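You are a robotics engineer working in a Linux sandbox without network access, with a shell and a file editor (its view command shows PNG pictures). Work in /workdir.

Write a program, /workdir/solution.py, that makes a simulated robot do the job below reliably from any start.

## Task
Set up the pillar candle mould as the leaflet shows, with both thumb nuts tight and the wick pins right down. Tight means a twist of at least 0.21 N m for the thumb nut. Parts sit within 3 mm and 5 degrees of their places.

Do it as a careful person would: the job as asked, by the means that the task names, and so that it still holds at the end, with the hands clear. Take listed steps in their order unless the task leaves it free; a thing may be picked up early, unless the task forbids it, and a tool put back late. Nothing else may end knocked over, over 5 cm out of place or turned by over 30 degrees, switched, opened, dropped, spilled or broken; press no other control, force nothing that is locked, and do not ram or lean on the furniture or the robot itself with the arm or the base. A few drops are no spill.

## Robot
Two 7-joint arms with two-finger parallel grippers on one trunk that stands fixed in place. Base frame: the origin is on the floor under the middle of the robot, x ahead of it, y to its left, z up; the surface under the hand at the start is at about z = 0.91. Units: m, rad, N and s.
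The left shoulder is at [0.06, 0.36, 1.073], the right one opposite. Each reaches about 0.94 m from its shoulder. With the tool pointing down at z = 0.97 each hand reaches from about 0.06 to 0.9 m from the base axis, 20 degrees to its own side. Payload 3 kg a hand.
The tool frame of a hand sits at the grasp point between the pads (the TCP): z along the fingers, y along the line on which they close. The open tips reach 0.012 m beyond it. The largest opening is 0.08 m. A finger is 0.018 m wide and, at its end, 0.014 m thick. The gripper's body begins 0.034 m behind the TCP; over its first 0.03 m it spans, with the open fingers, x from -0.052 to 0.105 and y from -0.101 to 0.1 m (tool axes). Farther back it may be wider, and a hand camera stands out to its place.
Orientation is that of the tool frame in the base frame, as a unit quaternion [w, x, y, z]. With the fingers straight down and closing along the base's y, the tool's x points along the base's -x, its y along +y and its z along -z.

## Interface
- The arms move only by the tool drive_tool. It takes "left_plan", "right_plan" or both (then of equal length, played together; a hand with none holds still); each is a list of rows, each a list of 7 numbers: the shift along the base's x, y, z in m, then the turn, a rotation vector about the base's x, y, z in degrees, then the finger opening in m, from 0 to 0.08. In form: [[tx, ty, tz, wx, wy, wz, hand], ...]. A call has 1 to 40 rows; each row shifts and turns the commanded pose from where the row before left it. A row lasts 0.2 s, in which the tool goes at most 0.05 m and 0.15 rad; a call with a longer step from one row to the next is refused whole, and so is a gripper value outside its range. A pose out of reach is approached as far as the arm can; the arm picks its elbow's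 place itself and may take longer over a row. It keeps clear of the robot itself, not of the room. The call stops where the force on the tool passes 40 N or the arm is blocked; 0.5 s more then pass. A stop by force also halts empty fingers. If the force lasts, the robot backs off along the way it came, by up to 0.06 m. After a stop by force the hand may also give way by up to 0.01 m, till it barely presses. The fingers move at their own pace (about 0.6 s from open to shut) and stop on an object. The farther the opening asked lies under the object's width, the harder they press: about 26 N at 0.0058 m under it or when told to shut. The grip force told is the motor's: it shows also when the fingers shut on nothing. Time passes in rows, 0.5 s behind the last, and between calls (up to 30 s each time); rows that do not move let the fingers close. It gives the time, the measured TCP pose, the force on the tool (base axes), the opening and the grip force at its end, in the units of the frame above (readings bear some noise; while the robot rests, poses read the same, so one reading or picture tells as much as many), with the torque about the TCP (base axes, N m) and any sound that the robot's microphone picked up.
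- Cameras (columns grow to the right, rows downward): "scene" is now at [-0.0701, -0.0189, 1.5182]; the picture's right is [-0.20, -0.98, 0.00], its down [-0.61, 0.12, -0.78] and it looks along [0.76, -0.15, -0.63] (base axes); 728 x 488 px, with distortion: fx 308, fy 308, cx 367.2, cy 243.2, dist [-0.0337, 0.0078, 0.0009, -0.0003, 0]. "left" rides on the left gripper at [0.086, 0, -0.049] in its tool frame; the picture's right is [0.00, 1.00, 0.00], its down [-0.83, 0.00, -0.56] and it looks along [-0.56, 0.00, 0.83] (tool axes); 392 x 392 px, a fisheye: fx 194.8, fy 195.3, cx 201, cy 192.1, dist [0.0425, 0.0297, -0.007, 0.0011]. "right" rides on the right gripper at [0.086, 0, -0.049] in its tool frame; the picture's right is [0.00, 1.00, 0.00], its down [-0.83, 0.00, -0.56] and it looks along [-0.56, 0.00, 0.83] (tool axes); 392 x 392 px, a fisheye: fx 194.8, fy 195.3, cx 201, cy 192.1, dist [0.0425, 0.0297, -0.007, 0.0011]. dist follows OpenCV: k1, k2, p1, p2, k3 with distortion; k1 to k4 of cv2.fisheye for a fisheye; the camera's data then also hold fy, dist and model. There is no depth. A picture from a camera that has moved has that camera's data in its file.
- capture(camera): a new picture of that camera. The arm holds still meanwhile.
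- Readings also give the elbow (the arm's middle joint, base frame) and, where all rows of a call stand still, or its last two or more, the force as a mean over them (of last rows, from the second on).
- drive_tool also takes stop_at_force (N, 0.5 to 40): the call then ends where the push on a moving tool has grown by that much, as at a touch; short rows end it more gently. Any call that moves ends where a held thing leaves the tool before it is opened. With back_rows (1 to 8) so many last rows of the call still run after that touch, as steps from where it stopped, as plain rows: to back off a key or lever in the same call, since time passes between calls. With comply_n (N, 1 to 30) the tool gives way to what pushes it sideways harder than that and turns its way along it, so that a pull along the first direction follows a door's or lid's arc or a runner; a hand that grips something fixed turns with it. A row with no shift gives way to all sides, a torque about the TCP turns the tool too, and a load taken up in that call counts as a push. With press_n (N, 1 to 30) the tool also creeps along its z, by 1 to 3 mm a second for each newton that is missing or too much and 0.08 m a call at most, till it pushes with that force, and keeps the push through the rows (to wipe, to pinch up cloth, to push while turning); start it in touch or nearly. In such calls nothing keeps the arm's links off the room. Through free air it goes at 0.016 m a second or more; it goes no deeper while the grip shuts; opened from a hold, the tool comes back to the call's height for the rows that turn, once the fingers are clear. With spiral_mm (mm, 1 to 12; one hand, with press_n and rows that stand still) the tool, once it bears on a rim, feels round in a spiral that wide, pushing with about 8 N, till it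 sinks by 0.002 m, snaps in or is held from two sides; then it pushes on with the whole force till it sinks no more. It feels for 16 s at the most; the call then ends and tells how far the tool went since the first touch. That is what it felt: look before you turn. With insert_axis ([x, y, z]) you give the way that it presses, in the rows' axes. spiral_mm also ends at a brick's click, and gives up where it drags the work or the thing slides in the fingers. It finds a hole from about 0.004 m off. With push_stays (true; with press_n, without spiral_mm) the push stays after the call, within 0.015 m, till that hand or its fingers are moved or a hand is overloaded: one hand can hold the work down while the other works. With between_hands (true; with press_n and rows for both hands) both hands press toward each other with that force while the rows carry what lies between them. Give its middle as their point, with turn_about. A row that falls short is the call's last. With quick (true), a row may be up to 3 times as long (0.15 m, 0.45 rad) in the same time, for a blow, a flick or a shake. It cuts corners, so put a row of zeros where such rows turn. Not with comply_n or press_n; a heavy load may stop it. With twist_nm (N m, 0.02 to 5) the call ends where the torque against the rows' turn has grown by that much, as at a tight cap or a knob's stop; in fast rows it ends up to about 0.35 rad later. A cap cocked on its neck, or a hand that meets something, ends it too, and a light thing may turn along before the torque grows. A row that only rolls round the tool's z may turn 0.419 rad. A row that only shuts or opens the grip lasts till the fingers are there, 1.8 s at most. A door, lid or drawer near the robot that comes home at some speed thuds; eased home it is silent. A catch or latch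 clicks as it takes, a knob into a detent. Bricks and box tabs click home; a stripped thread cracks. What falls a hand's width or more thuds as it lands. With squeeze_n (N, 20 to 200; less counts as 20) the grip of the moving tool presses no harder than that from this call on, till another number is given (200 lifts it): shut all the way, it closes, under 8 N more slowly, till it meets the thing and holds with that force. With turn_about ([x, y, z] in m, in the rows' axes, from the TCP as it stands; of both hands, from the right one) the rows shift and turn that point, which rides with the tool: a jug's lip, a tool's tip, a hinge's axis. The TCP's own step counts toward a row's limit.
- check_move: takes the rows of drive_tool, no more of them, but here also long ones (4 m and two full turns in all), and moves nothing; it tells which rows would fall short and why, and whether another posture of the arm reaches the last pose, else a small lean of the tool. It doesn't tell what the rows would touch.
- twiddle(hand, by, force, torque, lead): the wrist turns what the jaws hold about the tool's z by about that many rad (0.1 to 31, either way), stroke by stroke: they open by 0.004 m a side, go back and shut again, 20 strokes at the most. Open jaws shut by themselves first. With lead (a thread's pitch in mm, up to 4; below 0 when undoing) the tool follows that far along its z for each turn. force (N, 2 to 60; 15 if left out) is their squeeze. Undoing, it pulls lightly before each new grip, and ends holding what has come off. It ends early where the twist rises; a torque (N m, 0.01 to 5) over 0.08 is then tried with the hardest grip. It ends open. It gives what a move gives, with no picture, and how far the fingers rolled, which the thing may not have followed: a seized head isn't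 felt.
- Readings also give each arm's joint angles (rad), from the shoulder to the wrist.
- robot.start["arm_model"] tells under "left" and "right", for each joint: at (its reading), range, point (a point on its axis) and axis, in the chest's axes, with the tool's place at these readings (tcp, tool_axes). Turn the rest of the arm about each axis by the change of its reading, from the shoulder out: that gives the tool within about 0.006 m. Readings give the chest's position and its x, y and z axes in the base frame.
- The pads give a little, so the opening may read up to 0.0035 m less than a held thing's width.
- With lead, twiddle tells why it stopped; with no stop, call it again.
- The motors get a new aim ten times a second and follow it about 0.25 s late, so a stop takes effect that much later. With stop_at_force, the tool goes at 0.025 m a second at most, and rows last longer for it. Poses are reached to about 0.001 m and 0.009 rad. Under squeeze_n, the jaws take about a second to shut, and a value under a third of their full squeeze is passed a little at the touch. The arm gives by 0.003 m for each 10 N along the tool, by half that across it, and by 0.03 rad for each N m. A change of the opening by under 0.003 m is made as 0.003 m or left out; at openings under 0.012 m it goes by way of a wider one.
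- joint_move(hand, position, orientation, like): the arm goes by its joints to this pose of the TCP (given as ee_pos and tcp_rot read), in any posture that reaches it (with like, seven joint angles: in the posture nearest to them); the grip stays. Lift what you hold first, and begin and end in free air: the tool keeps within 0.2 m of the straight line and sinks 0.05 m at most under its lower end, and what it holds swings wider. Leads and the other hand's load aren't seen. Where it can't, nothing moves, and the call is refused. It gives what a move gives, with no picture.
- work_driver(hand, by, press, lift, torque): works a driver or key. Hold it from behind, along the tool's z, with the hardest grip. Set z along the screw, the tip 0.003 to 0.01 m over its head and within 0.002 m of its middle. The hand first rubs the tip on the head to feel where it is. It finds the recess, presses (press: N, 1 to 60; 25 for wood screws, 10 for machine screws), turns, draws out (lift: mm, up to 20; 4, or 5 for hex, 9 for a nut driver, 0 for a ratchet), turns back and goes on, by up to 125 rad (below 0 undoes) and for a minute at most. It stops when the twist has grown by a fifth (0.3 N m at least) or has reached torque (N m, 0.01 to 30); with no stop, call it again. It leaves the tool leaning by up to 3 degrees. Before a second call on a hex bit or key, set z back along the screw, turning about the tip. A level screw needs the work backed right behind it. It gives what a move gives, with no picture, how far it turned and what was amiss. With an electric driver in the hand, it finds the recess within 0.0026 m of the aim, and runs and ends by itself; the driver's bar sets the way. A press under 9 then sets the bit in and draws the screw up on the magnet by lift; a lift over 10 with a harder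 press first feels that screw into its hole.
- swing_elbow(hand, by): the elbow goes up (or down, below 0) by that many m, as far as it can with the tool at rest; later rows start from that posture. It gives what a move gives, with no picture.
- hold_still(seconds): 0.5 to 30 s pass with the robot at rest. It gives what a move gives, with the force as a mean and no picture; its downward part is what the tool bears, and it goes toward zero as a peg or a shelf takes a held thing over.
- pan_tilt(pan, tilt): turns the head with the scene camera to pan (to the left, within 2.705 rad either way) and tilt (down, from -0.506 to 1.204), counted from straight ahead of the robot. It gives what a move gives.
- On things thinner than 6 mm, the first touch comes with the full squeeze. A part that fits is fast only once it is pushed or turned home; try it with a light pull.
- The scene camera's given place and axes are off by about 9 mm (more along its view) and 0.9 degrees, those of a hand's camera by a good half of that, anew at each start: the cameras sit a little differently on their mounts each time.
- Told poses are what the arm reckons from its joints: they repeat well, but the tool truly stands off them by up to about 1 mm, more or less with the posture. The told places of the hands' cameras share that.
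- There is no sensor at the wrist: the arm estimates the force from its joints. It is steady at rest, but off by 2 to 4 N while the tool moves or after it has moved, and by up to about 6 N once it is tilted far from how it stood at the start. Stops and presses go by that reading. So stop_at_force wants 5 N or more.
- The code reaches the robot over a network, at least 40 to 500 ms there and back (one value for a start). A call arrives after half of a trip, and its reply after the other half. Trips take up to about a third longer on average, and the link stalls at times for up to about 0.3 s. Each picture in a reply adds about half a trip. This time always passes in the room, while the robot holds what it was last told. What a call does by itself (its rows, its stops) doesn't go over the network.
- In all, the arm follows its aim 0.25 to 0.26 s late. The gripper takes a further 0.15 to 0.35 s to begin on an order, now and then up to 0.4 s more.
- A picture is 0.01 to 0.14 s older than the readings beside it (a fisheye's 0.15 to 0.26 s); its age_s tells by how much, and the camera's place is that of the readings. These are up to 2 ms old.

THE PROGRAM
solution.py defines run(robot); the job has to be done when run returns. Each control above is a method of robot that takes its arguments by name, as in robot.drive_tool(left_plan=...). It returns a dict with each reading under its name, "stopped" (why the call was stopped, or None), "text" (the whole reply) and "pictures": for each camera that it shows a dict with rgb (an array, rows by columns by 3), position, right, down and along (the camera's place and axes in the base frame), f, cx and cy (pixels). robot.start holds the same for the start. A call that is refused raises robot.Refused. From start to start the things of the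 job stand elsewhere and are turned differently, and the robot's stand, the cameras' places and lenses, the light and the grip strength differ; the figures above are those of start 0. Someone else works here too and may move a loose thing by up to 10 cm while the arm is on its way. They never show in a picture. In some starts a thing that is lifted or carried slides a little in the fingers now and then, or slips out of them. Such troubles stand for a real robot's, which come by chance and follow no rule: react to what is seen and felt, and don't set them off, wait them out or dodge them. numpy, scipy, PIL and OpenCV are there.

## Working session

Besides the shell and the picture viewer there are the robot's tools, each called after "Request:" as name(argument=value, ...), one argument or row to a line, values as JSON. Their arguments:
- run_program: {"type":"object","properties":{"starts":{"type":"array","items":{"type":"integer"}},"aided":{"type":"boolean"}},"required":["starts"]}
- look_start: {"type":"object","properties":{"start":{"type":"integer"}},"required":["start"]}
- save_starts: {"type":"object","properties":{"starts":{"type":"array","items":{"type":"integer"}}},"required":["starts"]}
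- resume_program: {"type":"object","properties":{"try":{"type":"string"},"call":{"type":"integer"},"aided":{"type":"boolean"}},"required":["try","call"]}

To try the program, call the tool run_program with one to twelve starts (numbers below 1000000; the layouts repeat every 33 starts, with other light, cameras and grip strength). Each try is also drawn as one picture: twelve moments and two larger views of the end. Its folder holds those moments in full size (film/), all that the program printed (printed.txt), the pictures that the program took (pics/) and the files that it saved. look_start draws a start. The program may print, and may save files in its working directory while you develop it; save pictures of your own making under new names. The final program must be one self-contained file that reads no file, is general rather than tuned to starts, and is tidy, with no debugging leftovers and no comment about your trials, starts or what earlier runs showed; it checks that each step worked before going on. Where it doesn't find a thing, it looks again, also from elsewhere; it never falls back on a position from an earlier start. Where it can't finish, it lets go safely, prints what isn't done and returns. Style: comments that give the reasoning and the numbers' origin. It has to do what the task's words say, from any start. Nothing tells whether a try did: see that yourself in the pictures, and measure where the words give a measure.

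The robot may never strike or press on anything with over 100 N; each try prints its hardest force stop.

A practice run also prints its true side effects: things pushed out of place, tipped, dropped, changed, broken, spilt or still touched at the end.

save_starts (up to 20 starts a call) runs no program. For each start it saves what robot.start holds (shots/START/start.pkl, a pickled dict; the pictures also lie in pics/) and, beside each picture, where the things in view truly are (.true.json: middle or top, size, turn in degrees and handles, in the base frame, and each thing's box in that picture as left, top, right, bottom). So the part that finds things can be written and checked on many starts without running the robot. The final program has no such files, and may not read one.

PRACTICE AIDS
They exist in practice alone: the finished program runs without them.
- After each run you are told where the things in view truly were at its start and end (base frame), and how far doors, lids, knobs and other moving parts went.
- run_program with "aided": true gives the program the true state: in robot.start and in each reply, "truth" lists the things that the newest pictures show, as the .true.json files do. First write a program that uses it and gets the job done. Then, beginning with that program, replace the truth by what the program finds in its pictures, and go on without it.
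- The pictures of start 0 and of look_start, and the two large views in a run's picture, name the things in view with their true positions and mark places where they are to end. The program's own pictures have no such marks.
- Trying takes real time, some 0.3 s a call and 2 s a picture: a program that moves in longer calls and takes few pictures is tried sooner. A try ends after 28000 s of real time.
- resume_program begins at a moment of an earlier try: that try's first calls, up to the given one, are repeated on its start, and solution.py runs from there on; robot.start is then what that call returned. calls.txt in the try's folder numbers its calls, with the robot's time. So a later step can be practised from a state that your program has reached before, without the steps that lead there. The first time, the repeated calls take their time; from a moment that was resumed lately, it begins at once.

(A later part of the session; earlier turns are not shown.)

```bash
cd /workdir && cat src/10_shapes.py src/30_motion.py
```

```text
"""Set up the pillar candle mould: cones, tubes, clamp bar, thumb nuts, wick pins.

Every part is found in the pictures of the hand cameras: first roughly by its colour, then
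closely by fitting its outline.  The right hand assembles; the left one only brings near what
the right one cannot reach.  Lengths are in metres and angles in degrees.
"""
from itertools import islice, product
from typing import NamedTuple

import cv2
import numpy as np
from scipy.spatial.transform import Rotation

# ---------------------------------------------------------------------------------------------
# The parts.  Sizes are those of the mould kit, measured on it; heights count from a part's foot.
# ---------------------------------------------------------------------------------------------
TABLE = 0.910                      # the worktop's height, from the robot's description
SIZES = ("narrow", "medium", "wide")
CONE_COLOUR = dict(zip(SIZES, ("red", "yellow", "blue")))       # as the leaflet pairs them
CONE_RADIUS = dict(zip(SIZES, (0.0220, 0.0255, 0.0290)))
TUBE_RADIUS = dict(zip(SIZES, (0.0210, 0.0245, 0.0280)))
POCKET_RADIUS = dict(zip(SIZES, (0.0231, 0.0267, 0.0303)))      # at the rim of the chamfer
POCKET_AT = dict(zip(SIZES, (-0.064, 0.0, 0.064)))              # along the plate, from its middle
STUD_AT = (-0.106, 0.106)
PLATE_HEIGHT, STUD_HEIGHT = 0.018, 0.136
FLANGE_HEIGHT, CONE_HEIGHT, TUBE_HEIGHT = 0.014, 0.024, 0.080
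BAR_HEIGHT, NUT_HEIGHT, NUT_RADIUS = 0.012, 0.015, 0.0147
PIN_SHAFT, PIN_LENGTH, PIN_HEAD_RADIUS = 0.101, 0.119, 0.00675  # the length up to the head's chamfer
WICK_HOLE_RADIUS = 0.0039                                       # in the bar, at the rim of the chamfer
PINS_IN_HOLDER = [(x, 0, 0.006) for x in (-0.045, 0, 0.045)]    # their feet, in the holder's frame
LEAFLET_LEAN = 29
# Where each part's foot ends up, above the plate's foot: the parts stack on one another.
CONE_SEAT = PLATE_HEIGHT - 0.006                                # the pockets are 6 mm deep
TUBE_SEAT = CONE_SEAT + FLANGE_HEIGHT
BAR_SEAT = TUBE_SEAT + TUBE_HEIGHT
NUT_SEAT = BAR_SEAT + BAR_HEIGHT
PIN_SEAT = NUT_SEAT - PIN_SHAFT                                 # the head rests on the bar
# The tilts at which a fallen part can come to rest on the worktop; a pin lies on its head and its tip.
FALLEN = {"cone": (90, 180), "nut": (90, 180), "tube": (90,), "pin": (87.2,)}
PITCH = 0.00125                                                 # of the M8 studs
THREAD = 0.007                     # a nut slides down its stud to this far over the bar; then the thread bites

X, Y, Z = np.eye(3)


def turn(axis, degrees):
    return Rotation.from_rotvec(np.radians(degrees) * np.asarray(axis, float)).as_matrix()


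def wrap(degrees):
    return (degrees + 180) % 360 - 180


def heading(vector):
    return np.degrees(np.arctan2(vector[1], vector[0]))


def angle_between(a, b):
    return np.degrees(np.arctan2(np.linalg.norm(np.cross(a, b)), np.dot(a, b)))


def unit(v):
    return v / (np.linalg.norm(v, axis=-1, keepdims=True) + 1e-12)


def ramp(value, zero, one):
    return np.clip((value - zero) / (one - zero), 0, 1)


class Solid:
    """An upright cylinder (no width given) or box in its part's own frame."""

    def __init__(self, half_length, bottom, top, half_width=None, x=0.0):
        self.round = half_width is None
        self.centre = np.array([x, 0, (bottom + top) / 2])
        self.half = np.array([half_length, half_width or half_length, (top - bottom) / 2])

    def entry(self, eye, points, grow):
        """For rays from eye through points: how far along each enters (1 = at its point), or inf."""
        o, d, half = eye - self.centre, points - eye + 1e-12, self.half + grow
        a, b = (-half - o) / d, (half - o) / d
        near, far = np.minimum(a, b).max(1), np.maximum(a, b).min(1)
        if self.round:
            dd, od = (d[:, :2] ** 2).sum(1), d[:, :2] @ o[:2]
            room = od ** 2 - dd * (o[:2] @ o[:2] - half[0] ** 2)
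            root = np.sqrt(np.maximum(room, 0))
            near = np.maximum(near, (-od - root) / dd)
            far = np.where(room > 0, np.minimum(far, (-od + root) / dd), -np.inf)
        return np.where((near < far) & (far > 0), near, np.inf)

    def edges(self, eye, spacing):
        """Points and tangents on all the curves that may bound the solid as seen from eye."""
        c, h = self.centre, self.half
        if not self.round:
            return [segment(c + h * (s * u + t * v - w), c + h * (s * u + t * v + w), spacing)
                    for u, v, w in ((X, Y, Z), (Y, Z, X), (Z, X, Y)) for s in (-1, 1) for t in (-1, 1)]
        curves = [circle(c + s * h[2] * Z, h[0], spacing) for s in (-1, 1)]
        away = np.linalg.norm((eye - c)[:2])
        if away > h[0]:
            for side in (-1, 1):
                rim = c + turn(Z, heading(eye - c) + side * np.degrees(np.arccos(h[0] / away))) @ X * h[0]
                curves.append(segment(rim - h[2] * Z, rim + h[2] * Z, spacing))
        return curves


def segment(a, b, spacing):
    count = int(np.clip(np.linalg.norm(b - a) / spacing, 1, 50))
    return a + (b - a) * (np.arange(count)[:, None] + 0.5) / count, np.tile(unit(b - a), (count, 1))


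def circle(centre, radius, spacing):
    count = int(np.clip(2 * np.pi * radius / spacing, 12, 60))
    t = np.arange(count) * 2 * np.pi / count
    out = np.stack([np.cos(t), np.sin(t), 0 * t], 1)
    return centre + radius * out, np.cross(Z, out)


def solids_of(kind, size):
    if kind == "cone":
        r = CONE_RADIUS[size]
        return [Solid(r, 0.0008, FLANGE_HEIGHT), Solid(r - 0.0042, FLANGE_HEIGHT - 0.001, 0.021),
                Solid(r - 0.0055, 0.020, CONE_HEIGHT)]
    if kind == "tube":
        return [Solid(TUBE_RADIUS[size], 0, TUBE_HEIGHT)]
    return {"plate": [Solid(0.125, 0, PLATE_HEIGHT, 0.042)] + [Solid(0.004, 0, STUD_HEIGHT, x=x) for x in STUD_AT],
            "bar": [Solid(0.120, 0, BAR_HEIGHT, 0.010)],
            "nut": [Solid(NUT_RADIUS, 0.004, NUT_HEIGHT), Solid(0.008, 0, 0.005)],
            "pin": [Solid(PIN_HEAD_RADIUS, PIN_SHAFT, PIN_LENGTH), Solid(0.00185, 0, PIN_SHAFT + 0.001)],
            "holder": [Solid(0.070, 0, 0.045, 0.025)],
            "leaflet": [Solid(0.003, 0, 0.305, 0.22)]}[kind]      # an A3 sheet, with 1 cm to spare each side


class Thing:
    """A part: p is the middle of its foot, R its axes (x along it, z up when it stands)."""

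    def __init__(self, kind, size=None, p=(0, 0, TABLE), R=np.eye(3)):
        self.kind, self.size = kind, size
        self.colour = CONE_COLOUR[size] if kind == "cone" else kind
        self.name = f"{size} {kind}" if size else kind
        self.p, self.R = np.array(p, float), np.array(R)
        self.solids = solids_of(kind, size)
        self.sighted = 0           # how many points of its outline the last fit had in sight ...
        self.support = 0.0         # ... and what share of them it found in the pictures
        self.seat = None           # where its foot belongs, in the plate's frame
        self.failed = []           # poses in which the hand did not get hold of it, or did not get it to its seat
        self.rims = {}             # the open holes in its top: place along it, and radius
        if kind in ("plate", "bar"):
            self.rims = {POCKET_AT[s]: POCKET_RADIUS[s] if kind == "plate" else WICK_HOLE_RADIUS for s in SIZES}

    def moved(self, p, R=None):
        copy = Thing(self.kind, self.size, p, self.R if R is None else R)
        copy.rims, copy.failed = self.rims, self.failed
        return copy

    def become(self, copy):
        self.p, self.R, self.support, self.sighted = copy.p, copy.R, copy.support, copy.sighted

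    def carried(self, before, after):
        """A copy that has gone along with another thing from before to after."""
        return self.moved(after.world(before.local(self.p)), after.R @ before.R.T @ self.R)

    def centred(self, middle, R=None):
        R = self.R if R is None else R
        return self.moved(middle - R @ self.solids[0].centre, R)

    def resting(self, R):
        """A copy with these axes that touches the worktop, with its middle over this one's."""
        copy = self.centred(self.middle, R)
        return copy.moved(copy.p + (TABLE - (copy.p[2] if copy.tilt < 1 else copy.heights()[0])) * Z)

    def world(self, local):
        return self.p + np.asarray(local) @ self.R.T

    def local(self, world):
        return (world - self.p) @ self.R

    @property
    def middle(self):
        """The middle of the main solid, which is the one that the fingers take."""
        return self.world(self.solids[0].centre)

    @property
    def tilt(self):
        return angle_between(self.R[:, 2], Z)

    @property
    def has_heading(self):
        return not self.solids[0].round or 5 < self.tilt < 175

    @property
    def width(self):
        """What the fingers close on."""
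        return 2 * self.solids[0].half[1]

    def heights(self):
        balls = self.cloud()
        return (balls[:, 2] - balls[:, 3]).min(), (balls[:, 2] + balls[:, 3]).max()

    def entry(self, eye, points, grow=-0.00015):
        eye, points = self.local(eye), self.local(points)
        return np.min([solid.entry(eye, points, grow) for solid in self.solids], 0)

    def outline(self, eye, spacing):
        """The edges that show from eye: points, tangents, outward normals of their sight planes,
        and which of them are plain steps of brightness rather than the border of a colour."""
        eye, found = self.local(eye), []
        for solid in self.solids[:1 if self.kind == "pin" else None]:             # a pin's shaft mirrors the room
            if solid is not self.solids[0] and solid.half[0] < 0.6 * spacing:     # too thin to show two edges
                continue
            points, tangents = (np.vstack(part) for part in zip(*solid.edges(eye, spacing)))
            keep = np.all([np.isinf(other.entry(eye, points, -0.00015)) for other in self.solids], 0)
            if self.kind == "plate":               # its foot blends into its shadow; the studs' tips are rounded
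                keep &= (points[:, 2] > PLATE_HEIGHT - 1e-6) & (points[:, 2] < STUD_HEIGHT - 0.003)
            found.append((points[keep], tangents[keep], points[keep] - solid.centre, np.full(keep.sum(), self.kind == "plate")))
        for x, radius in self.rims.items():
            centre = np.array([x, 0, 2 * self.solids[0].half[2]])
            points, tangents = circle(centre, radius, spacing)
            if self.kind == "plate" or radius > 2 * spacing:
                found.append((points, tangents, points - centre, np.ones(len(points), bool)))
        points, tangents, outward, plain = (np.concatenate(part) for part in zip(*found))
        normals = unit(np.cross(tangents, points - eye))
        normals *= np.sign((normals * outward).sum(1))[:, None]
        return self.world(points), tangents @ self.R.T, normals @ self.R.T, plain

    def cloud(self):
        """Balls (x, y, z, radius) that cover the part's skin, for clearance tests."""
        balls = []
        for solid in self.solids:
            c, h = solid.centre, solid.half
            if solid.round and h[0] < 0.005:
                points, radius = np.linspace(c - h[2] * Z, c + (h[2] - 0.002) * Z, int(h[2] / 0.003) + 2), h[0]
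            elif solid.round:
                levels = np.linspace(-h[2], h[2], int(h[2] / 0.008) + 2)
                points, radius = np.vstack([circle(c + z * Z, h[0], 0.009)[0] for z in levels]), 0.0
            else:
                ticks = [np.linspace(-k, k, int(k / 0.006) + 2) for k in h]
                grid = np.stack(np.meshgrid(*ticks), -1).reshape(-1, 3)
                points, radius = c + grid[(abs(grid) > h - 1e-9).any(1)], 0.0
            balls.append(np.column_stack([self.world(points), np.full(len(points), radius)]))
        return np.vstack(balls)


# ---------------------------------------------------------------------------------------------
# The hand, in its tool frame (from the robot's description; boxes as x0, x1, y0, y1, z0, z1).
# ---------------------------------------------------------------------------------------------
HAND_BODY = [(-0.024, 0.024, -0.102, 0.102, -0.060, -0.034),    # the body, slimmer at its foot
             (-0.032, 0.032, -0.104, 0.104, -0.125, -0.060),    # with the plug on top
             (-0.040, 0.040, -0.092, 0.000, -0.155, -0.105),    # the grip on the wrist
             (-0.053, 0.000, -0.018, 0.018, -0.080, -0.034),    # the block on its back
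             (0.066, 0.106, -0.020, 0.020, -0.075, -0.034),     # the camera ...
             (0.020, 0.080, -0.008, 0.008, -0.100, -0.050),     # ... and its stalk
             (-0.044, 0.044, -0.044, 0.044, -0.280, -0.105)]    # the wrist


def finger_boxes(opening):
    """A finger is 18 mm wide and 15 mm thick at its end, and spreads out towards the body."""
    gap = opening / 2
    return [(-wide, wide, *sorted((side * gap, side * (gap + thick))), back, front)
            for side in (-1, 1) for wide, thick, back, front in ((0.009, 0.015, -0.008, 0.012), (0.011, 0.027, -0.034, -0.008))]




# ---------------------------------------------------------------------------------------------
# Moving.  A pose is x, y, z, yaw, lean, roll; lean raises the camera's side of the hand.
# ---------------------------------------------------------------------------------------------
SHOULDER = {"left": np.array([0.06, 0.36, 1.073]), "right": np.array([0.06, -0.36, 1.073])}
DOWN = np.diag([-1.0, 1.0, -1.0])                  # the tool's axes with the fingers straight down
UP, YAW = np.eye(6)[2:4]
YAW_RANGE = 152                                    # either way from middle_yaw; the last joint has 164
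UPPER_ARM, FOREARM = 0.327, 0.393                  # from joint to joint, by the arm model
WRIST_REACH = UPPER_ARM + FOREARM - 0.008          # the elbow does not straighten fully
LINK_RADIUS = 0.06
OVERHEAD = TABLE + STUD_HEIGHT + 0.025             # over all but the leaflet, even if a tube slides down to its rim


def tool_axes(pose):
    return Rotation.from_euler("ZYX", pose[3:], degrees=True).as_matrix() @ DOWN


def middle_yaw(side, point):
    """The yaw at which the last joint is in the middle of its range: the hands sit at 45 degrees on it."""
    return heading(point[:3] - SHOULDER[side]) + (45 if side == "right" else -45)


def pose_of(side, point, axes):
    angles = Rotation.from_matrix(axes @ DOWN).as_euler("ZYX", degrees=True)
    middle = middle_yaw(side, point)
    return np.array([*point, middle + wrap(angles[0] - middle), *angles[1:]])


def wrist_of(side, pose, axes):
    """The middle of the wrist's hinge, and its axis: 0.207 behind the TCP and 0.088 aside (arm model)."""
    back = pose[:3] - 0.207 * axes[:, 2]
    hinge = unit(np.cross(Z, back - SHOULDER[side]))
    return back - 0.088 * unit(np.cross(axes[:, 2], hinge)), hinge


def spare_reach(side, pose):
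    return WRIST_REACH - np.linalg.norm(wrist_of(side, pose, tool_axes(pose))[0] - SHOULDER[side])


def wrist_allows(side, pose):
    """A strong lean takes from the last joint's range.  Towards the shoulder it folds the hand onto
    the forearm; outwards past the forearm's line, the wrist flips over."""
    axes = tool_axes(pose)
    outward = np.degrees(np.arcsin(axes[:, 2] @ unit((pose[:3] - SHOULDER[side]) * [1, 1, 0])))
    sideways = np.sqrt(max(pose[4] ** 2 - outward ** 2, 0))
    span = wrist_of(side, pose, axes)[0] - SHOULDER[side]
    at_wrist = np.arccos(min((FOREARM ** 2 + span @ span - UPPER_ARM ** 2) / (2 * FOREARM * np.linalg.norm(span)), 1))
    forearm_lean = angle_between(span, -Z) - np.degrees(at_wrist) - 12         # it is cranked by 12 degrees
    return (-42 < outward < forearm_lean - 5 + sideways / 2
            and abs(pose[3] - middle_yaw(side, pose)) <= YAW_RANGE + 6 - max(sideways - 35, 0))


def hold_of(part, point, axes):
    """A part's place and axes in the frame of a tool at this point and with these axes."""
    return (part.p - point) @ axes, axes.T @ part.R


def drawn_in(side, pose, by):
    return pose + by * np.append(unit((SHOULDER[side] - pose[:3]) * [1, 1, 0]), [0, 0, 0])


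def within_reach(side, pose):
    """The pose, drawn in towards the shoulder as far as the arm's length demands."""
    for _ in range(3):
        pose = drawn_in(side, pose, max(-spare_reach(side, pose), 0))
    return pose


def load_box(part, hold):
    skin = part.moved(*hold).cloud()[:, :3]
    return tuple(np.stack([skin.min(0), skin.max(0)], 1).ravel())


def clearance(side, pose, boxes, balls):
    """The least gap between the room (balls, and the worktop) and the hand (boxes) or forearm."""
    axes, boxes = tool_axes(pose), np.array(boxes)
    centres, halves = (boxes[:, 1::2] + boxes[:, ::2]) / 2, (boxes[:, 1::2] - boxes[:, ::2]) / 2
    lows = pose[2] + centres @ axes[2] - halves @ abs(axes[2])
    gaps = [lows[:len(HAND_BODY)].min() - TABLE]
    balls = balls[balls[:, 2] + balls[:, 3] > lows.min()]      # what lies under the fingertips is not in the way
    near = balls[np.linalg.norm(balls[:, :2] - pose[:2], axis=1) < 0.2]
    if len(near):
        q = abs(((near[:, :3] - pose[:3]) @ axes)[:, None] - centres) - halves
        gaps.append(((np.linalg.norm(np.maximum(q, 0), axis=2) + np.minimum(q.max(2), 0)).min(1) - near[:, 3]).min())
    wrist, hinge = wrist_of(side, pose, axes)
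    inward, back = unit(SHOULDER[side] - wrist), pose[:3] - 0.207 * axes[:, 2]
    links = np.array([back, (back + wrist) / 2] + [wrist + a * inward + b * hinge for a in (0, 0.08, 0.16) for b in (-0.06, 0, 0.06)])
    gaps.append(links[:, 2].min() - LINK_RADIUS - TABLE)
    high = balls[balls[:, 2] > links[:, 2].min() - LINK_RADIUS - 0.03]
    if len(high):
        gaps.append(np.linalg.norm(high[:, None, :3] - links, axis=2).min() - LINK_RADIUS)
    return min(gaps)


def steps_between(start, end, stride, degrees=7.5):
    """Poses after start up to end; a row may go 0.05 m and 8.6 degrees."""
    count = int(np.ceil(max(np.linalg.norm((end - start)[:3]) / stride, np.linalg.norm((end - start)[3:]) / degrees, 1)))
    return list(np.linspace(start, end, count + 1)[1:])


class Mishap(Exception):
    """A step did not go as meant: it is time to look where everything is."""

    def __init__(self, what, lost=None):
        super().__init__(what)
        self.lost = lost           # the part, if any, that may be anywhere now


class GiveUp(Exception):
    """The job cannot go on."""


class Arm:
    def __init__(self, robot, side):
        self.robot, self.side = robot, side
        self.mount = np.zeros(6)                   # the camera's offset from its told seat; found by fit
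        self.held, self.hold = None, None          # the part in the fingers; its place and axes in the tool frame
        self.read(robot.start)
        self.aim, self.opening = self.pose, float(np.clip(self.width, 0, 0.08))

    def read(self, reply):
        w, *xyz = reply[f"{self.side}_tcp_rot"]
        self.pose = pose_of(self.side, np.array(reply[f"{self.side}_ee_pos"]), Rotation.from_quat([*xyz, w]).as_matrix())
        self.width, self.twist = reply[f"{self.side}_width"], reply[f"{self.side}_wrist_torque"][2]
        self.twisted = "at its end" in reply["text"]           # a joint, that is
        if self.held:
            self.carry(tool_axes(self.pose))

    def carry(self, axes):
        self.held.p, self.held.R = self.pose[:3] + axes @ self.hold[0], axes @ self.hold[1]

    def boxes(self):
        """The hand with what it holds."""
        if not self.held:
            return HAND_BODY + finger_boxes(self.opening)
        return HAND_BODY + finger_boxes(self.width) + [load_box(self.held, self.hold)]

    def follow(self, poses, opening=None, degrees=8.4, **options):
        """Drive through poses, a row each where that is allowed.  False where the robot stopped or fell short."""
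        self.opening = self.opening if opening is None else float(opening)
        poses = [p for a, b in zip([self.aim] + poses, poses) for p in steps_between(a, b, 0.049, degrees)]
        for first in range(0, len(poses), 40):
            chain = [self.aim] + poses[first:first + 40]
            rows = [[*(b - a)[:3], *Rotation.from_matrix(tool_axes(b) @ tool_axes(a).T).as_rotvec(degrees=True), self.opening]
                    for a, b in zip(chain, chain[1:])]
            reply = self.robot.drive_tool(**{f"{self.side}_plan": np.round(rows, 6).tolist()}, **options)
            self.read(reply)
            short = bool(reply["stopped"]) or "out of reach" in reply["text"]
            self.aim = self.pose if short else chain[-1]       # the robot, too, takes up again from where it stands
            if self.held and (self.width < self.held.width - 0.007 or "left the tool" in reply["text"]):
                part, self.held = self.held, None
                raise Mishap(f"the {part.name} slipped out of the fingers", part)
            if short:
                return False
        return True

    def go(self, pose, stride=0.04, rest=0, opening=None, **options):
        return self.follow(steps_between(self.aim, pose, stride) + [pose] * rest, opening, **options)

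    def fingers(self, opening, **options):
        """The first row lasts until the fingers are there; the others let them settle."""
        self.follow([self.aim] * 3, opening, **options)

    def feel(self, pose, stride, force):
        """Go to pose unless something is in the way.  The force is only an estimate, so a first stop may be false."""
        return any(self.go(pose, stride, rest=2, stop_at_force=force) or np.linalg.norm((self.pose - pose)[:3]) < 0.002 for _ in range(2))

    def spin(self, degrees, rest=0):
        """Turn about the tool's own axis, which a row may do by 24 degrees."""
        self.follow([self.aim + degrees * YAW] * (1 + rest), degrees=23)

    def settle(self, pose):
        """Friction in the joints leaves the tool up to 1 mm and half a degree short: aim past the pose."""
        for _ in range(4):
            miss = pose - self.pose
            if np.linalg.norm(miss[:3]) < 0.00035 and np.linalg.norm(miss[3:]) < 0.2:
                break
            self.go(self.aim + (0.7 if np.linalg.norm(miss[:3]) < 0.001 else 1.0) * miss, stride=0.01, rest=2)

    def look(self):
        """A picture; the last move has to have ended at rest, as the picture is up to 0.26 s old."""
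        view = View(self.robot.capture(camera=self.side)["pictures"][self.side], self.pose[:3], self.width, self.mount)
        if self.held:
            self.carry(view.tool)
        return view

    def untwist(self):
        """Rows cannot bring back an arm with a joint at its end: rise, and go by the joints to the first posture."""
        if self.twisted:
            place, turned, joints = (list(self.robot.start[f"{self.side}_{key}"]) for key in ("ee_pos", "tcp_rot", "joint angles"))
            self.go(within_reach(self.side, self.aim + (place[2] - self.aim[2]) * UP))
            self.read(self.robot.joint_move(hand=self.side, position=place, orientation=turned, like=joints))
            self.aim = self.pose

    def travel(self, pose, balls, opening=None):
        """Up, across and down to pose, by the lowest of a few routes that is clear."""
        def lowest(at):
            return min(np.array(np.meshgrid(b[0:2], b[2:4], b[4:6])).reshape(3, -1).T.dot(tool_axes(at)[2]).min() for b in boxes)

        def leg(corners, stride):
            return [within_reach(self.side, p) for a, b in zip(corners, corners[1:]) if abs(b - a).max() > 1e-4
                    for p in steps_between(a, b, stride)]

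        def margin(corners):
            return min(clearance(self.side, p, boxes, balls) for p in leg(corners, 0.035) + corners[-1:])

        boxes, routes = self.boxes(), []
        base = max(OVERHEAD - min(lowest(self.aim), lowest(pose)), min(self.aim[2], pose[2]))
        for height in base + np.array([0, 0.04, 0.08]):
            start, end = (within_reach(self.side, np.array([*p[:2], max(p[2], height), *p[3:]])) for p in (self.aim, pose))
            # Drawn in towards the shoulder, the hand is off the leaflet and can turn whatever its lean.
            routes += [[start, drawn_in(self.side, start, by), drawn_in(self.side, end, by), end] for by in (0, 0.06, 0.12, 0.2)]
        route = next((r for r in routes if margin(r) > 0.01), None) or max(routes, key=margin)
        up, down = (leg(ends, 0.025) for ends in ([self.aim, np.array([*self.aim[:2], *route[0][2:]])],
                                                  [np.array([*pose[:2], *route[-1][2:]]), pose]))
        # The arm follows a row late, so a row's rest keeps it from cutting the corners.
        if up and not self.follow(up + up[-1:]):
            self.untwist()
            raise Mishap("the hand was stopped on its way up")
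        self.follow(leg(route, 0.04) + route[-1:] * 2 + down + [pose] * 2, opening)
        if np.linalg.norm((self.pose - pose)[:3]) > 0.015:
            self.untwist()
            raise Mishap("the hand did not get where it was sent")
        self.aim = self.pose                       # rows are steps, so their sum drifts off the true pose by some mm
```

```bash
cd /workdir && cat src/60_job.py
```

```text
# ---------------------------------------------------------------------------------------------
# The job
# ---------------------------------------------------------------------------------------------
ASKED_TWIST = 0.21                 # N m, from the task
TIGHT_TWIST = ASKED_TWIST + 0.04   # with the scatter of its measure
AMPLE_TWIST = 0.45                 # N m: with much more, the whole mould would turn on the worktop
GIVE = np.degrees(0.03)            # by so much the arm yields for each N m, as described
# Where to try next, along the hand's x and y, if a part meets the rim.  The camera looks along x,
# so it is least sure that way.  The chamfers catch from 1.2 mm off, which a honeycomb of 2 mm
# covers.  A pin that has swung in the fingers by 6 degrees has its tip 12 mm off.
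NUDGES = np.array([(0, 0), (2, 0), (-2, 0), (1, 1), (1, -1), (-1, 1), (-1, -1), (4, 0), (-4, 0), (3, 1), (3, -1)]) * [0.001, 0.0017]
PIN_NUDGES = np.array([(x, y) for y, most in ((0, 4), (1, 2), (-1, 2), (2, 1), (-2, 1))
                       for x in sorted(range(-most, most + 1), key=abs)]) * [0.003, 0.0025]


class Job(Bench):
    def __init__(self, robot):
        super().__init__(robot)
        self.origin = None         # where the held part was taken from, and at what yaw
        self.twists = []           # what the nuts hold, once they have been tightened

    def work(self):
        """Assemble; after a mishap, free the hand, look what has become of things and go on from there."""
        self.survey()
        for mishaps in range(20):
            try:
                if mishaps:
                    self.put_back()
                    self.find_again(self.busy)
                while part := next((part for part in self.order if part not in self.stack), None):
                    if part.kind == "pin" and not self.twists:
                        self.clamp()
                    if part is self.tubes[0]:
                        self.free_the_bar()
                    self.fit_part(part)
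                return
            except Mishap as mishap:
                print(f"Trying again: {mishap}.")
                note('MISHAP', mishap)
                self.forget(mishap.lost)
        raise GiveUp("too much keeps going wrong")

    # ---- moving parts about on the worktop

    def take(self, part, grasp):
        """Pick a part up, looking at it from just above and again from between the open fingers."""
        arm, planned = self.arms[grasp.side], part.moved(part.p)
        above = (part.heights()[1] + 0.03 - grasp.pose[2]) * UP

        def pose():
            """The grasp goes along with the part as that is seen more exactly."""
            turned = heading((part.R @ planned.R.T)[:, 0])
            return np.append(part.world(planned.local(grasp.pose[:3])), grasp.pose[3:]) + turned * YAW

        part.failed.append(grasp.pose)             # until it holds: after a mishap, another grasp is tried
        self.use(arm)
        arm.travel(within_reach(arm.side, pose() + above), self.balls(), opening_for(part, True))
        self.sight(arm.look(), part, (12, 7, 4, 2))
        arm.go(within_reach(arm.side, pose() + above))
        if not arm.feel(pose(), 0.005, 8):
            raise Mishap(f"the fingers met something beside the {part.name}")
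        if part.tilt < 25:         # from here, a lying part is seen end on
            self.sight(arm.look(), part, (8, 5, 3, 2))
        arm.settle(pose())
        arm.fingers(0.0, squeeze_n=GRIPS[part.kind].squeeze)
        note('grip', part.name, arm.side, grasp.room, pose()[3:], arm.width)
        if not -0.0045 < arm.width - part.width < 0.002:       # the pads give by up to 3.5 mm
            arm.fingers(opening_for(part, True))
            raise Mishap(f"the fingers did not close on the {part.name}")
        part.failed.pop()
        view = arm.look()
        part.become(gripped(part, view.tcp, view.tool))
        along_pads = np.append(np.cross(view.tool[:, 1], Z), [0, 0, 0])[None]
        copy = refined([view], part, self.scene, motions=along_pads if part.tilt > 25 else None)
        if copy.support > SEEN and copy.sighted > 20:          # the pads hide nearly all of a pin's head
            part.become(copy)
        if part.kind == "pin" and part.tilt > 25:              # the pads do not square up so short a head
            turn_to_shaft([view], part, 6)
        self.origin = part.moved(part.p), arm.pose[3]
        arm.held, arm.hold = part, hold_of(part, view.tcp, view.tool)
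        note('hold', arm.hold[0] * 1000, copy.support, copy.sighted)
        arm.go(within_reach(arm.side, arm.aim + (0.05 if part.kind == "pin" else 0.02) * UP), stride=0.015)

    def sight(self, view, part, reaches):
        """Correct a part's place.  Glare or shadow may hide most of its outline; that will do if it has not moved."""
        copy = refined([view], part, self.scene, reaches)
        note('sight', part.name, (copy.p - part.p)[:2] * 1000, copy.support, copy.sighted)
        if copy.support < GONE or np.linalg.norm(copy.middle - part.middle) > (0.012 if copy.support > SEEN else 0.003):
            raise Mishap(f"the {part.name} is not where it was", part)
        part.become(copy)

    def check_hold(self, arm, view):
        """Allow for it if the part has slid along the pads.  Over the other parts, only a clear outline counts."""
        part = arm.held
        motions = [[*view.tool[:, 0], 0, 0, 0], [*view.tool[:, 1], 0, 0, 0]] + [[0, 0, 0, *view.tool[:, 2]]] * (part.kind == "bar")
        copy = refined([view], part, self.scene, (9, 6, 4, 2), np.array(motions))
        slid = (copy.p - part.p) @ view.tool[:, 0]
        note('held', part.name, (copy.p - part.p) @ view.tool * 1000, copy.support, copy.sighted, arm.width)
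        if copy.support > 0.75 and abs(slid) > 0.0012:
            arm.hold = (arm.hold[0] + slid * X, arm.hold[1])
            arm.carry(view.tool)

    def let_go(self, arm, rise):
        part, arm.held = arm.held, None
        arm.fingers(opening_for(part, False))
        arm.go(within_reach(arm.side, arm.aim + rise * UP), stride=0.012, rest=2)

    def set_down(self, arm, place, yaw):
        """Put the held part at a place on the worktop, feeling for it."""
        part = arm.held
        pose = put_pose(arm.side, arm.hold, place, yaw)
        drops = place.heights()[0] > TABLE + 0.002
        arm.travel(within_reach(arm.side, pose + (0.05 if part.kind == "pin" else 0.03) * UP), self.balls([part]))
        if arm.feel(pose + 0.008 * UP, 0.005, 7) and arm.feel(pose + 0.001 * UP, 0.0015, 5) and not drops:
            arm.go(pose - 0.006 * UP, stride=0.0015, stop_at_force=5)
        note('set down', part.name, place.p, place.tilt, (arm.pose - pose)[2])
        self.let_go(arm, 0.05)
        if stands(place):
            part.become(part.moved(place.p, turn(Z, heading(part.R[:, 0]))))
            self.sight(arm.look(), part, (14, 8, 4, 2))
        else:                      # it may tip or roll either way
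            self.forget(part)
            self.find_again(arm)

    def put_back(self):
        if self.busy.held:
            self.set_down(self.busy, *self.origin)

    def find_place(self, part, take, pattern, keep_clear):
        """(place, yaw) to set a part down so that the right hand can take it later, off the keep_clear grasps."""
        now, later = self.balls([part]), self.balls_at_turn_of(part, leave=False)
        best = TIGHT, None, None
        for place in islice(self.free_places(part, pattern), 400):
            if not any(in_the_way(place, grasp, 0.08, 0.008) for grasp in keep_clear):
                put = best_put(take.side, take.hold, place, now, 0.02)
                if put and put.room > best[0]:
                    rested = place if part.kind == "pin" else place.resting(place.R if stands(place) else np.eye(3))
                    again = next((grasp for lean in GRIPS[part.kind].leans[:3] for grasp in takes("right", rested, lean, later)), None)
                    if again and min(put.room, again.room) > best[0]:
                        best = min(put.room, again.room), place, put.pose[3]
                if best[0] > 2 * SNUG:
                    break
        if best[1] is None:
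            raise GiveUp(f"there is no room to set the {part.name} down")
        return best[1:]

    def ferry(self, part, keep_clear=(), depth=0):
        """Move a part to a handier place, first moving what stands in the way of that."""
        plan = any_grasp(part, self.balls([part]))
        if (plan is None or plan[0] < SNUG) and depth < 2 and (ideal := any_grasp(part, self.balls([part, *self.loose()]))):
            self.make_way(part, [ideal[1], *keep_clear], depth + 1)
            plan = any_grasp(part, self.balls([part]))
        if plan is None:
            raise GiveUp(f"neither hand can get at the {part.name}")
        _, take, pattern = plan
        place, yaw = self.find_place(part, take, pattern, keep_clear)
        note('FERRY', part.name, take.side, take.pose, take.room, 'to', place.p, place.tilt, yaw)
        self.take(part, take)
        self.set_down(self.arms[take.side], place, yaw)

    def make_way(self, part, grasps, depth):
        """Move the loose parts that the first of the grasps would touch out of the way of them all."""
        for other in self.loose():
            if other is not part and in_the_way(other, grasps[0], opening_for(part, True), 0.003):
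                self.ferry(other, grasps, depth)

    def balls_at_turn_of(self, part, leave=True):
        """The room once the parts before this one are on their seats; unless they leave, they count twice."""
        earlier = [other for other in self.order[:self.order.index(part)] if other not in self.stack]
        return np.vstack([self.balls([part] + earlier * leave)] + [self.seated(other).cloud() for other in earlier])

    def free_the_bar(self):
        """The hand spans 10 cm either side of the bar; if the tubes will stand within that, move it now."""
        plan = direct_plan(self.bar, self.seated(self.bar), self.balls_at_turn_of(self.bar))
        if plan is None or plan[0] < 2 * SNUG:
            self.ferry(self.bar)

    # ---- fitting parts

    def fit_part(self, part):
        """Take a part to its seat.  One that has fallen, or is hard to get at, goes to a better place first."""
        del part.failed[:-3]                       # the older failures may have been bad luck
        for moves in range(6):
            seat, balls = self.seated(part), self.balls([part])
            plan = direct_plan(part, seat, balls) if stands(part) or part.kind == "pin" else None
            if plan and (plan[0] > SNUG or moves > 1 or part.kind == "pin"):
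                self.take(part, plan[1])
                return self.insert(part, plan[2].pose[3])
            put, ideal = (usual_put(seat, GRIPS[part.kind].leans[0], room) for room in (balls, self.balls([part, *self.loose()])))
            if ideal and (put is None or put.room < min(SNUG, ideal.room)):
                self.make_way(part, [ideal], 0)
            else:
                self.ferry(part)
            if part in self.stack:
                return
        raise GiveUp(f"the hand has no room to fit the {part.name}")

    def insert(self, part, yaw):
        """Lower the held part onto its seat, and see that it stays there."""
        arm = self.hand
        arm.travel(within_reach("right", self.seat_pose(yaw) + (GRIPS[part.kind].entry + 0.025) * UP), self.balls([part]))
        part.failed.append(self.seat_pose(yaw))    # until it is down
        view = arm.look()
        self.check_hold(arm, view)
        self.sight_stack(view, part)
        if not self.feel_way_in(part, yaw):
            raise Mishap(f"the {part.name} does not go in")
        part.failed.pop()
        self.let_go(arm, 0.045)
        self.add_to_stack(part)
        view = arm.look()
        self.sight_stack(view, part)
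        copy = refined([view], part, self.scene, motions=LIFT)
        note('PLACED', part.name, (copy.p - part.p)[2] * 1000, copy.support, copy.sighted)
        if copy.support < GONE or (copy.support > SEEN and abs(copy.p[2] - part.p[2]) > 0.003):
            raise Mishap(f"the {part.name} does not sit on its seat", part)

    def seat_pose(self, yaw):
        return put_pose("right", self.hand.hold, self.seated(self.hand.held), yaw)

    def feel_way_in(self, part, yaw):
        """Try where the seat is seen to be, then round about it, stopping at each touch.  True once the part is down."""
        arm, entry, bottomed = self.hand, GRIPS[part.kind].entry, 0
        nudges = list(PIN_NUDGES if part.kind == "pin" else NUDGES)
        while nudges:
            if not arm.feel(self.seat_pose(yaw) + (entry + 0.004) * UP, 0.004, 8):
                return False
            self.sight_stack(arm.look(), part)
            pose, nudge = self.seat_pose(yaw), np.append(turn(Z, yaw)[:2, :2] @ nudges[0], np.zeros(4))
            arm.settle(pose + nudge + (entry + 0.003) * UP)
            short = self.press_home(arm, pose, entry, nudge * (part.kind == "pin"))
            note('insert', part.name, nudge[:2] * 1000, 'short', short * 1000, (arm.pose - pose)[:2] * 1000)
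            # If it goes in twice and stops a little short each time, it has slid down in the fingers.
            # A pin's tip is in the cone for the last 19 mm, and drops the rest by itself.
            if short < min(entry - 0.0025, 0.008):
                bottomed += 1
            else:
                nudges.pop(0)
            if short < (0.016 if part.kind == "pin" else 0.0015) or bottomed > 1:
                return True
            arm.go(arm.aim + (entry + 0.005 - short) * UP, stride=0.008)
        return False

    @staticmethod
    def press_home(arm, pose, entry, swing):
        """Go down to the height of pose until something bears 6 N; give how far short of it the hand is left.

        A stop takes 0.25 s, so the rows are short where a touch is to be expected: at the entry and at the seat.
        Once a pin's tip is in its hole, the hand goes back by swing, which sets the pin upright again.
        """
        def lower(height, stride, force):
            return arm.go(arm.aim + (pose[2] + height - arm.pose[2]) * UP, stride=stride, rest=1, stop_at_force=force)

        free = lower(max(entry - 0.006, 0), 0.0015, 6)
        if free and swing.any():
            arm.go(arm.aim - swing, stride=0.002, rest=1)
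        if free and entry > 0.02:
            free = lower(0.008, 0.004, 8)
        if free:
            lower(-0.0015, 0.0015, 6)
        for radius in (0.0008, 0.0012, 0.0016):
            short = arm.pose[2] - pose[2]
            if not 0.001 < short < entry - 0.0025:
                break
            # It is in but has caught: bear on it (3 mm make 10 N) and go round a small circle.
            note('rubs', short * 1000)
            middle = arm.aim - min(short + 0.001, 0.003) * UP
            ring = [middle + np.append(radius * turn(Z, angle) @ X, [0, 0, 0]) for angle in range(0, 361, 45)]
            arm.follow([middle] + ring + [middle], stop_at_force=20)
            lower(-0.0015, 0.0015, 6)
        return arm.pose[2] - pose[2]

    # ---- the thumb nuts

    def clamp(self):
        """Run both nuts down and tighten them by turns: one tightened alone levers the bar up."""
        for nut in self.nuts:
            self.run_down(nut)
        for nut in self.nuts[::-1]:
            self.wind(nut, 20, 20, 0)
        twists, held = {nut: 0.0 for nut in self.nuts}, 0
        for nut in self.nuts * 4:  # the stack may still settle, so go on until neither nut turns any more
            turned, twist = self.wind(nut, 45, 4, 32)
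            held = held + 1 if turned < 45 else 0              # the next corner is up to 30 degrees away
            twists[nut] = max(twists[nut] * bool(held), twist)
            if held >= 2 and min(twists.values()) > TIGHT_TWIST:
                break
        self.twists = list(twists.values())
        print("The nuts hold " + " and ".join(f"{twist:.2f}" for twist in self.twists) + " N m.")

    def go_to_nut(self, nut):
        """Bring the open fingers round a nut on its stud, wound back for a stroke; give the stroke's angle."""
        def pose(yaw):
            """The fingertips 4 mm over the nut's foot: one that caught the bar would tip the mould over."""
            return grasp_pose(nut, yaw, 0) + 0.002 * UP

        arm, opening = self.hand, opening_for(nut, False)
        yaws = middle_yaw("right", nut.p) + np.arange(YAW_RANGE - 4, -YAW_RANGE, -8.0)
        boxes, balls = HAND_BODY + finger_boxes(opening), self.balls([nut, self.bar, self.plate])
        free = "".join("+" if clearance("right", pose(yaw), boxes, balls) > 0.002 else " " for yaw in yaws)
        longest = max(free.split(" "), key=len)
        if len(longest) < 10:
            raise GiveUp("there is no room to turn a nut")
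        yaw = yaws[free.index(longest)]
        self.use(arm)
        if np.linalg.norm(arm.pose[:2] - nut.p[:2]) < 0.006 and arm.pose[2] < nut.p[2] + 0.02:
            arm.go(arm.aim + NUT_HEIGHT * UP, rest=1)          # the TCP wanders by 2 mm as the hand spins
            arm.spin(yaw - arm.aim[3])
        else:
            arm.travel(pose(yaw) + 0.035 * UP, self.balls(), opening)
            self.sight_stack(arm.look(), nut)
        if not arm.feel(pose(yaw), 0.005, 8):
            raise Mishap("the fingers met something beside a nut")
        view = arm.look()
        self.sight_stack(view, nut)
        copy = refined([view], nut, self.scene, (8, 5, 3, 2), LIFT)
        if copy.support < GONE:
            raise Mishap("a nut does not show on its stud")
        nut.become(copy)
        note('nut', self.nuts.index(nut), self.gap(nut) * 1000, nut.support, nut.sighted, 8.0 * (len(longest) - 1))
        arm.go(arm.aim + (pose(yaw) - arm.pose) * [1, 1, 1, 0, 0, 0])
        return 8 * (len(longest) - 1)

    def gap(self, nut):
        return nut.p[2] - self.bar.p[2] - BAR_HEIGHT

    def run_down(self, nut):
        """Spin a nut down in long strokes, of 1 mm each, while it is surely clear of the bar.

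        The gap is seen to about 1.5 mm.  A long stroke on a nut that has stopped would drag the mould about.
        """
        arm = self.hand
        for _ in range(30):
            sweep = self.go_to_nut(nut)
            degrees = min(sweep, (self.gap(nut) - 0.0015) / PITCH * 360)
            if degrees < 90:
                return
            sink = PITCH * degrees / 360
            arm.fingers(0.0, squeeze_n=20)
            arm.go(arm.aim - sink / 2 * UP)        # a turning row may not shift: push a little first, pull a little last
            arm.spin(-degrees)
            note('stroke', degrees, arm.twist, (arm.pose - arm.aim)[3])
            arm.fingers(opening_for(nut, False))
            nut.p = nut.p - sink * Z
        raise GiveUp("a nut does not run down its stud")

    def wind(self, nut, squeeze, step, onward):
        """Turn a nut in steps until it stands still, then the hand onward; give the turn till then and the peak twist.

        The nut has twelve flats.  Once it stands still the pads ride up its corners, which parts the
        fingers by 0.5 to 0.9 mm and gives the most twist that the grip can.
        """
        arm, total = self.hand, 0
        for _ in range(6):
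            sweep = self.go_to_nut(nut)
            arm.spin(-8, rest=1)                   # shows how far the joint lags with no load
            slack = (arm.pose - arm.aim)[3]
            arm.fingers(0.0, squeeze_n=squeeze)
            widths, twists, stopped = [arm.width], [0.0], None
            for turned in range(step, sweep - 8, step):
                arm.spin(-step, rest=1)
                widths.append(arm.width)
                # The told torque scatters by 0.09 N m; how far the arm yields is a second measure.
                twists.append((arm.twist + ((arm.pose - arm.aim)[3] - slack) / GIVE) / 2)
                ample = min(twists[-2:]) > AMPLE_TWIST
                if stopped is None and (ample or arm.width > min(widths) + 0.00035):
                    stopped = turned
                if ample or (stopped and turned >= stopped + onward):
                    break
            arm.fingers(opening_for(nut, False))
            note('wind', self.nuts.index(nut), squeeze, stopped, ' '.join(f'{t * 100:.0f}/{w * 1e4 - 280:.0f}' for t, w in zip(twists, widths)))
            if stopped:
                return total + stopped, np.convolve(twists, [0.5, 0.5], "valid").max()
            total += sweep
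        raise GiveUp("a nut turns on and on")

    # ---- the end

    def withdraw(self):
        """Leave nothing in the fingers, and the hands clear."""
        for step in (self.put_back, lambda: self.busy.held and self.let_go(self.busy, 0.05), lambda: self.park(self.busy)):
            try:
                step()
            except (Mishap, GiveUp) as trouble:
                print(f"While withdrawing: {trouble}.")


def run(robot):
    job = Job(robot)
    try:
        job.work()
    except (GiveUp, Mishap, robot.Refused) as trouble:
        print(f"Stopping: {trouble}.")
        note('GIVE UP', trouble)
    if job.scene:
        job.withdraw()
    undone = [part.name for part in job.order if part not in job.stack]
    undone += ["tightening the nuts"] * int(min(job.twists, default=0) < ASKED_TWIST)
    print("Not done: " + ", ".join(undone) if undone else "The mould is set up.")
```

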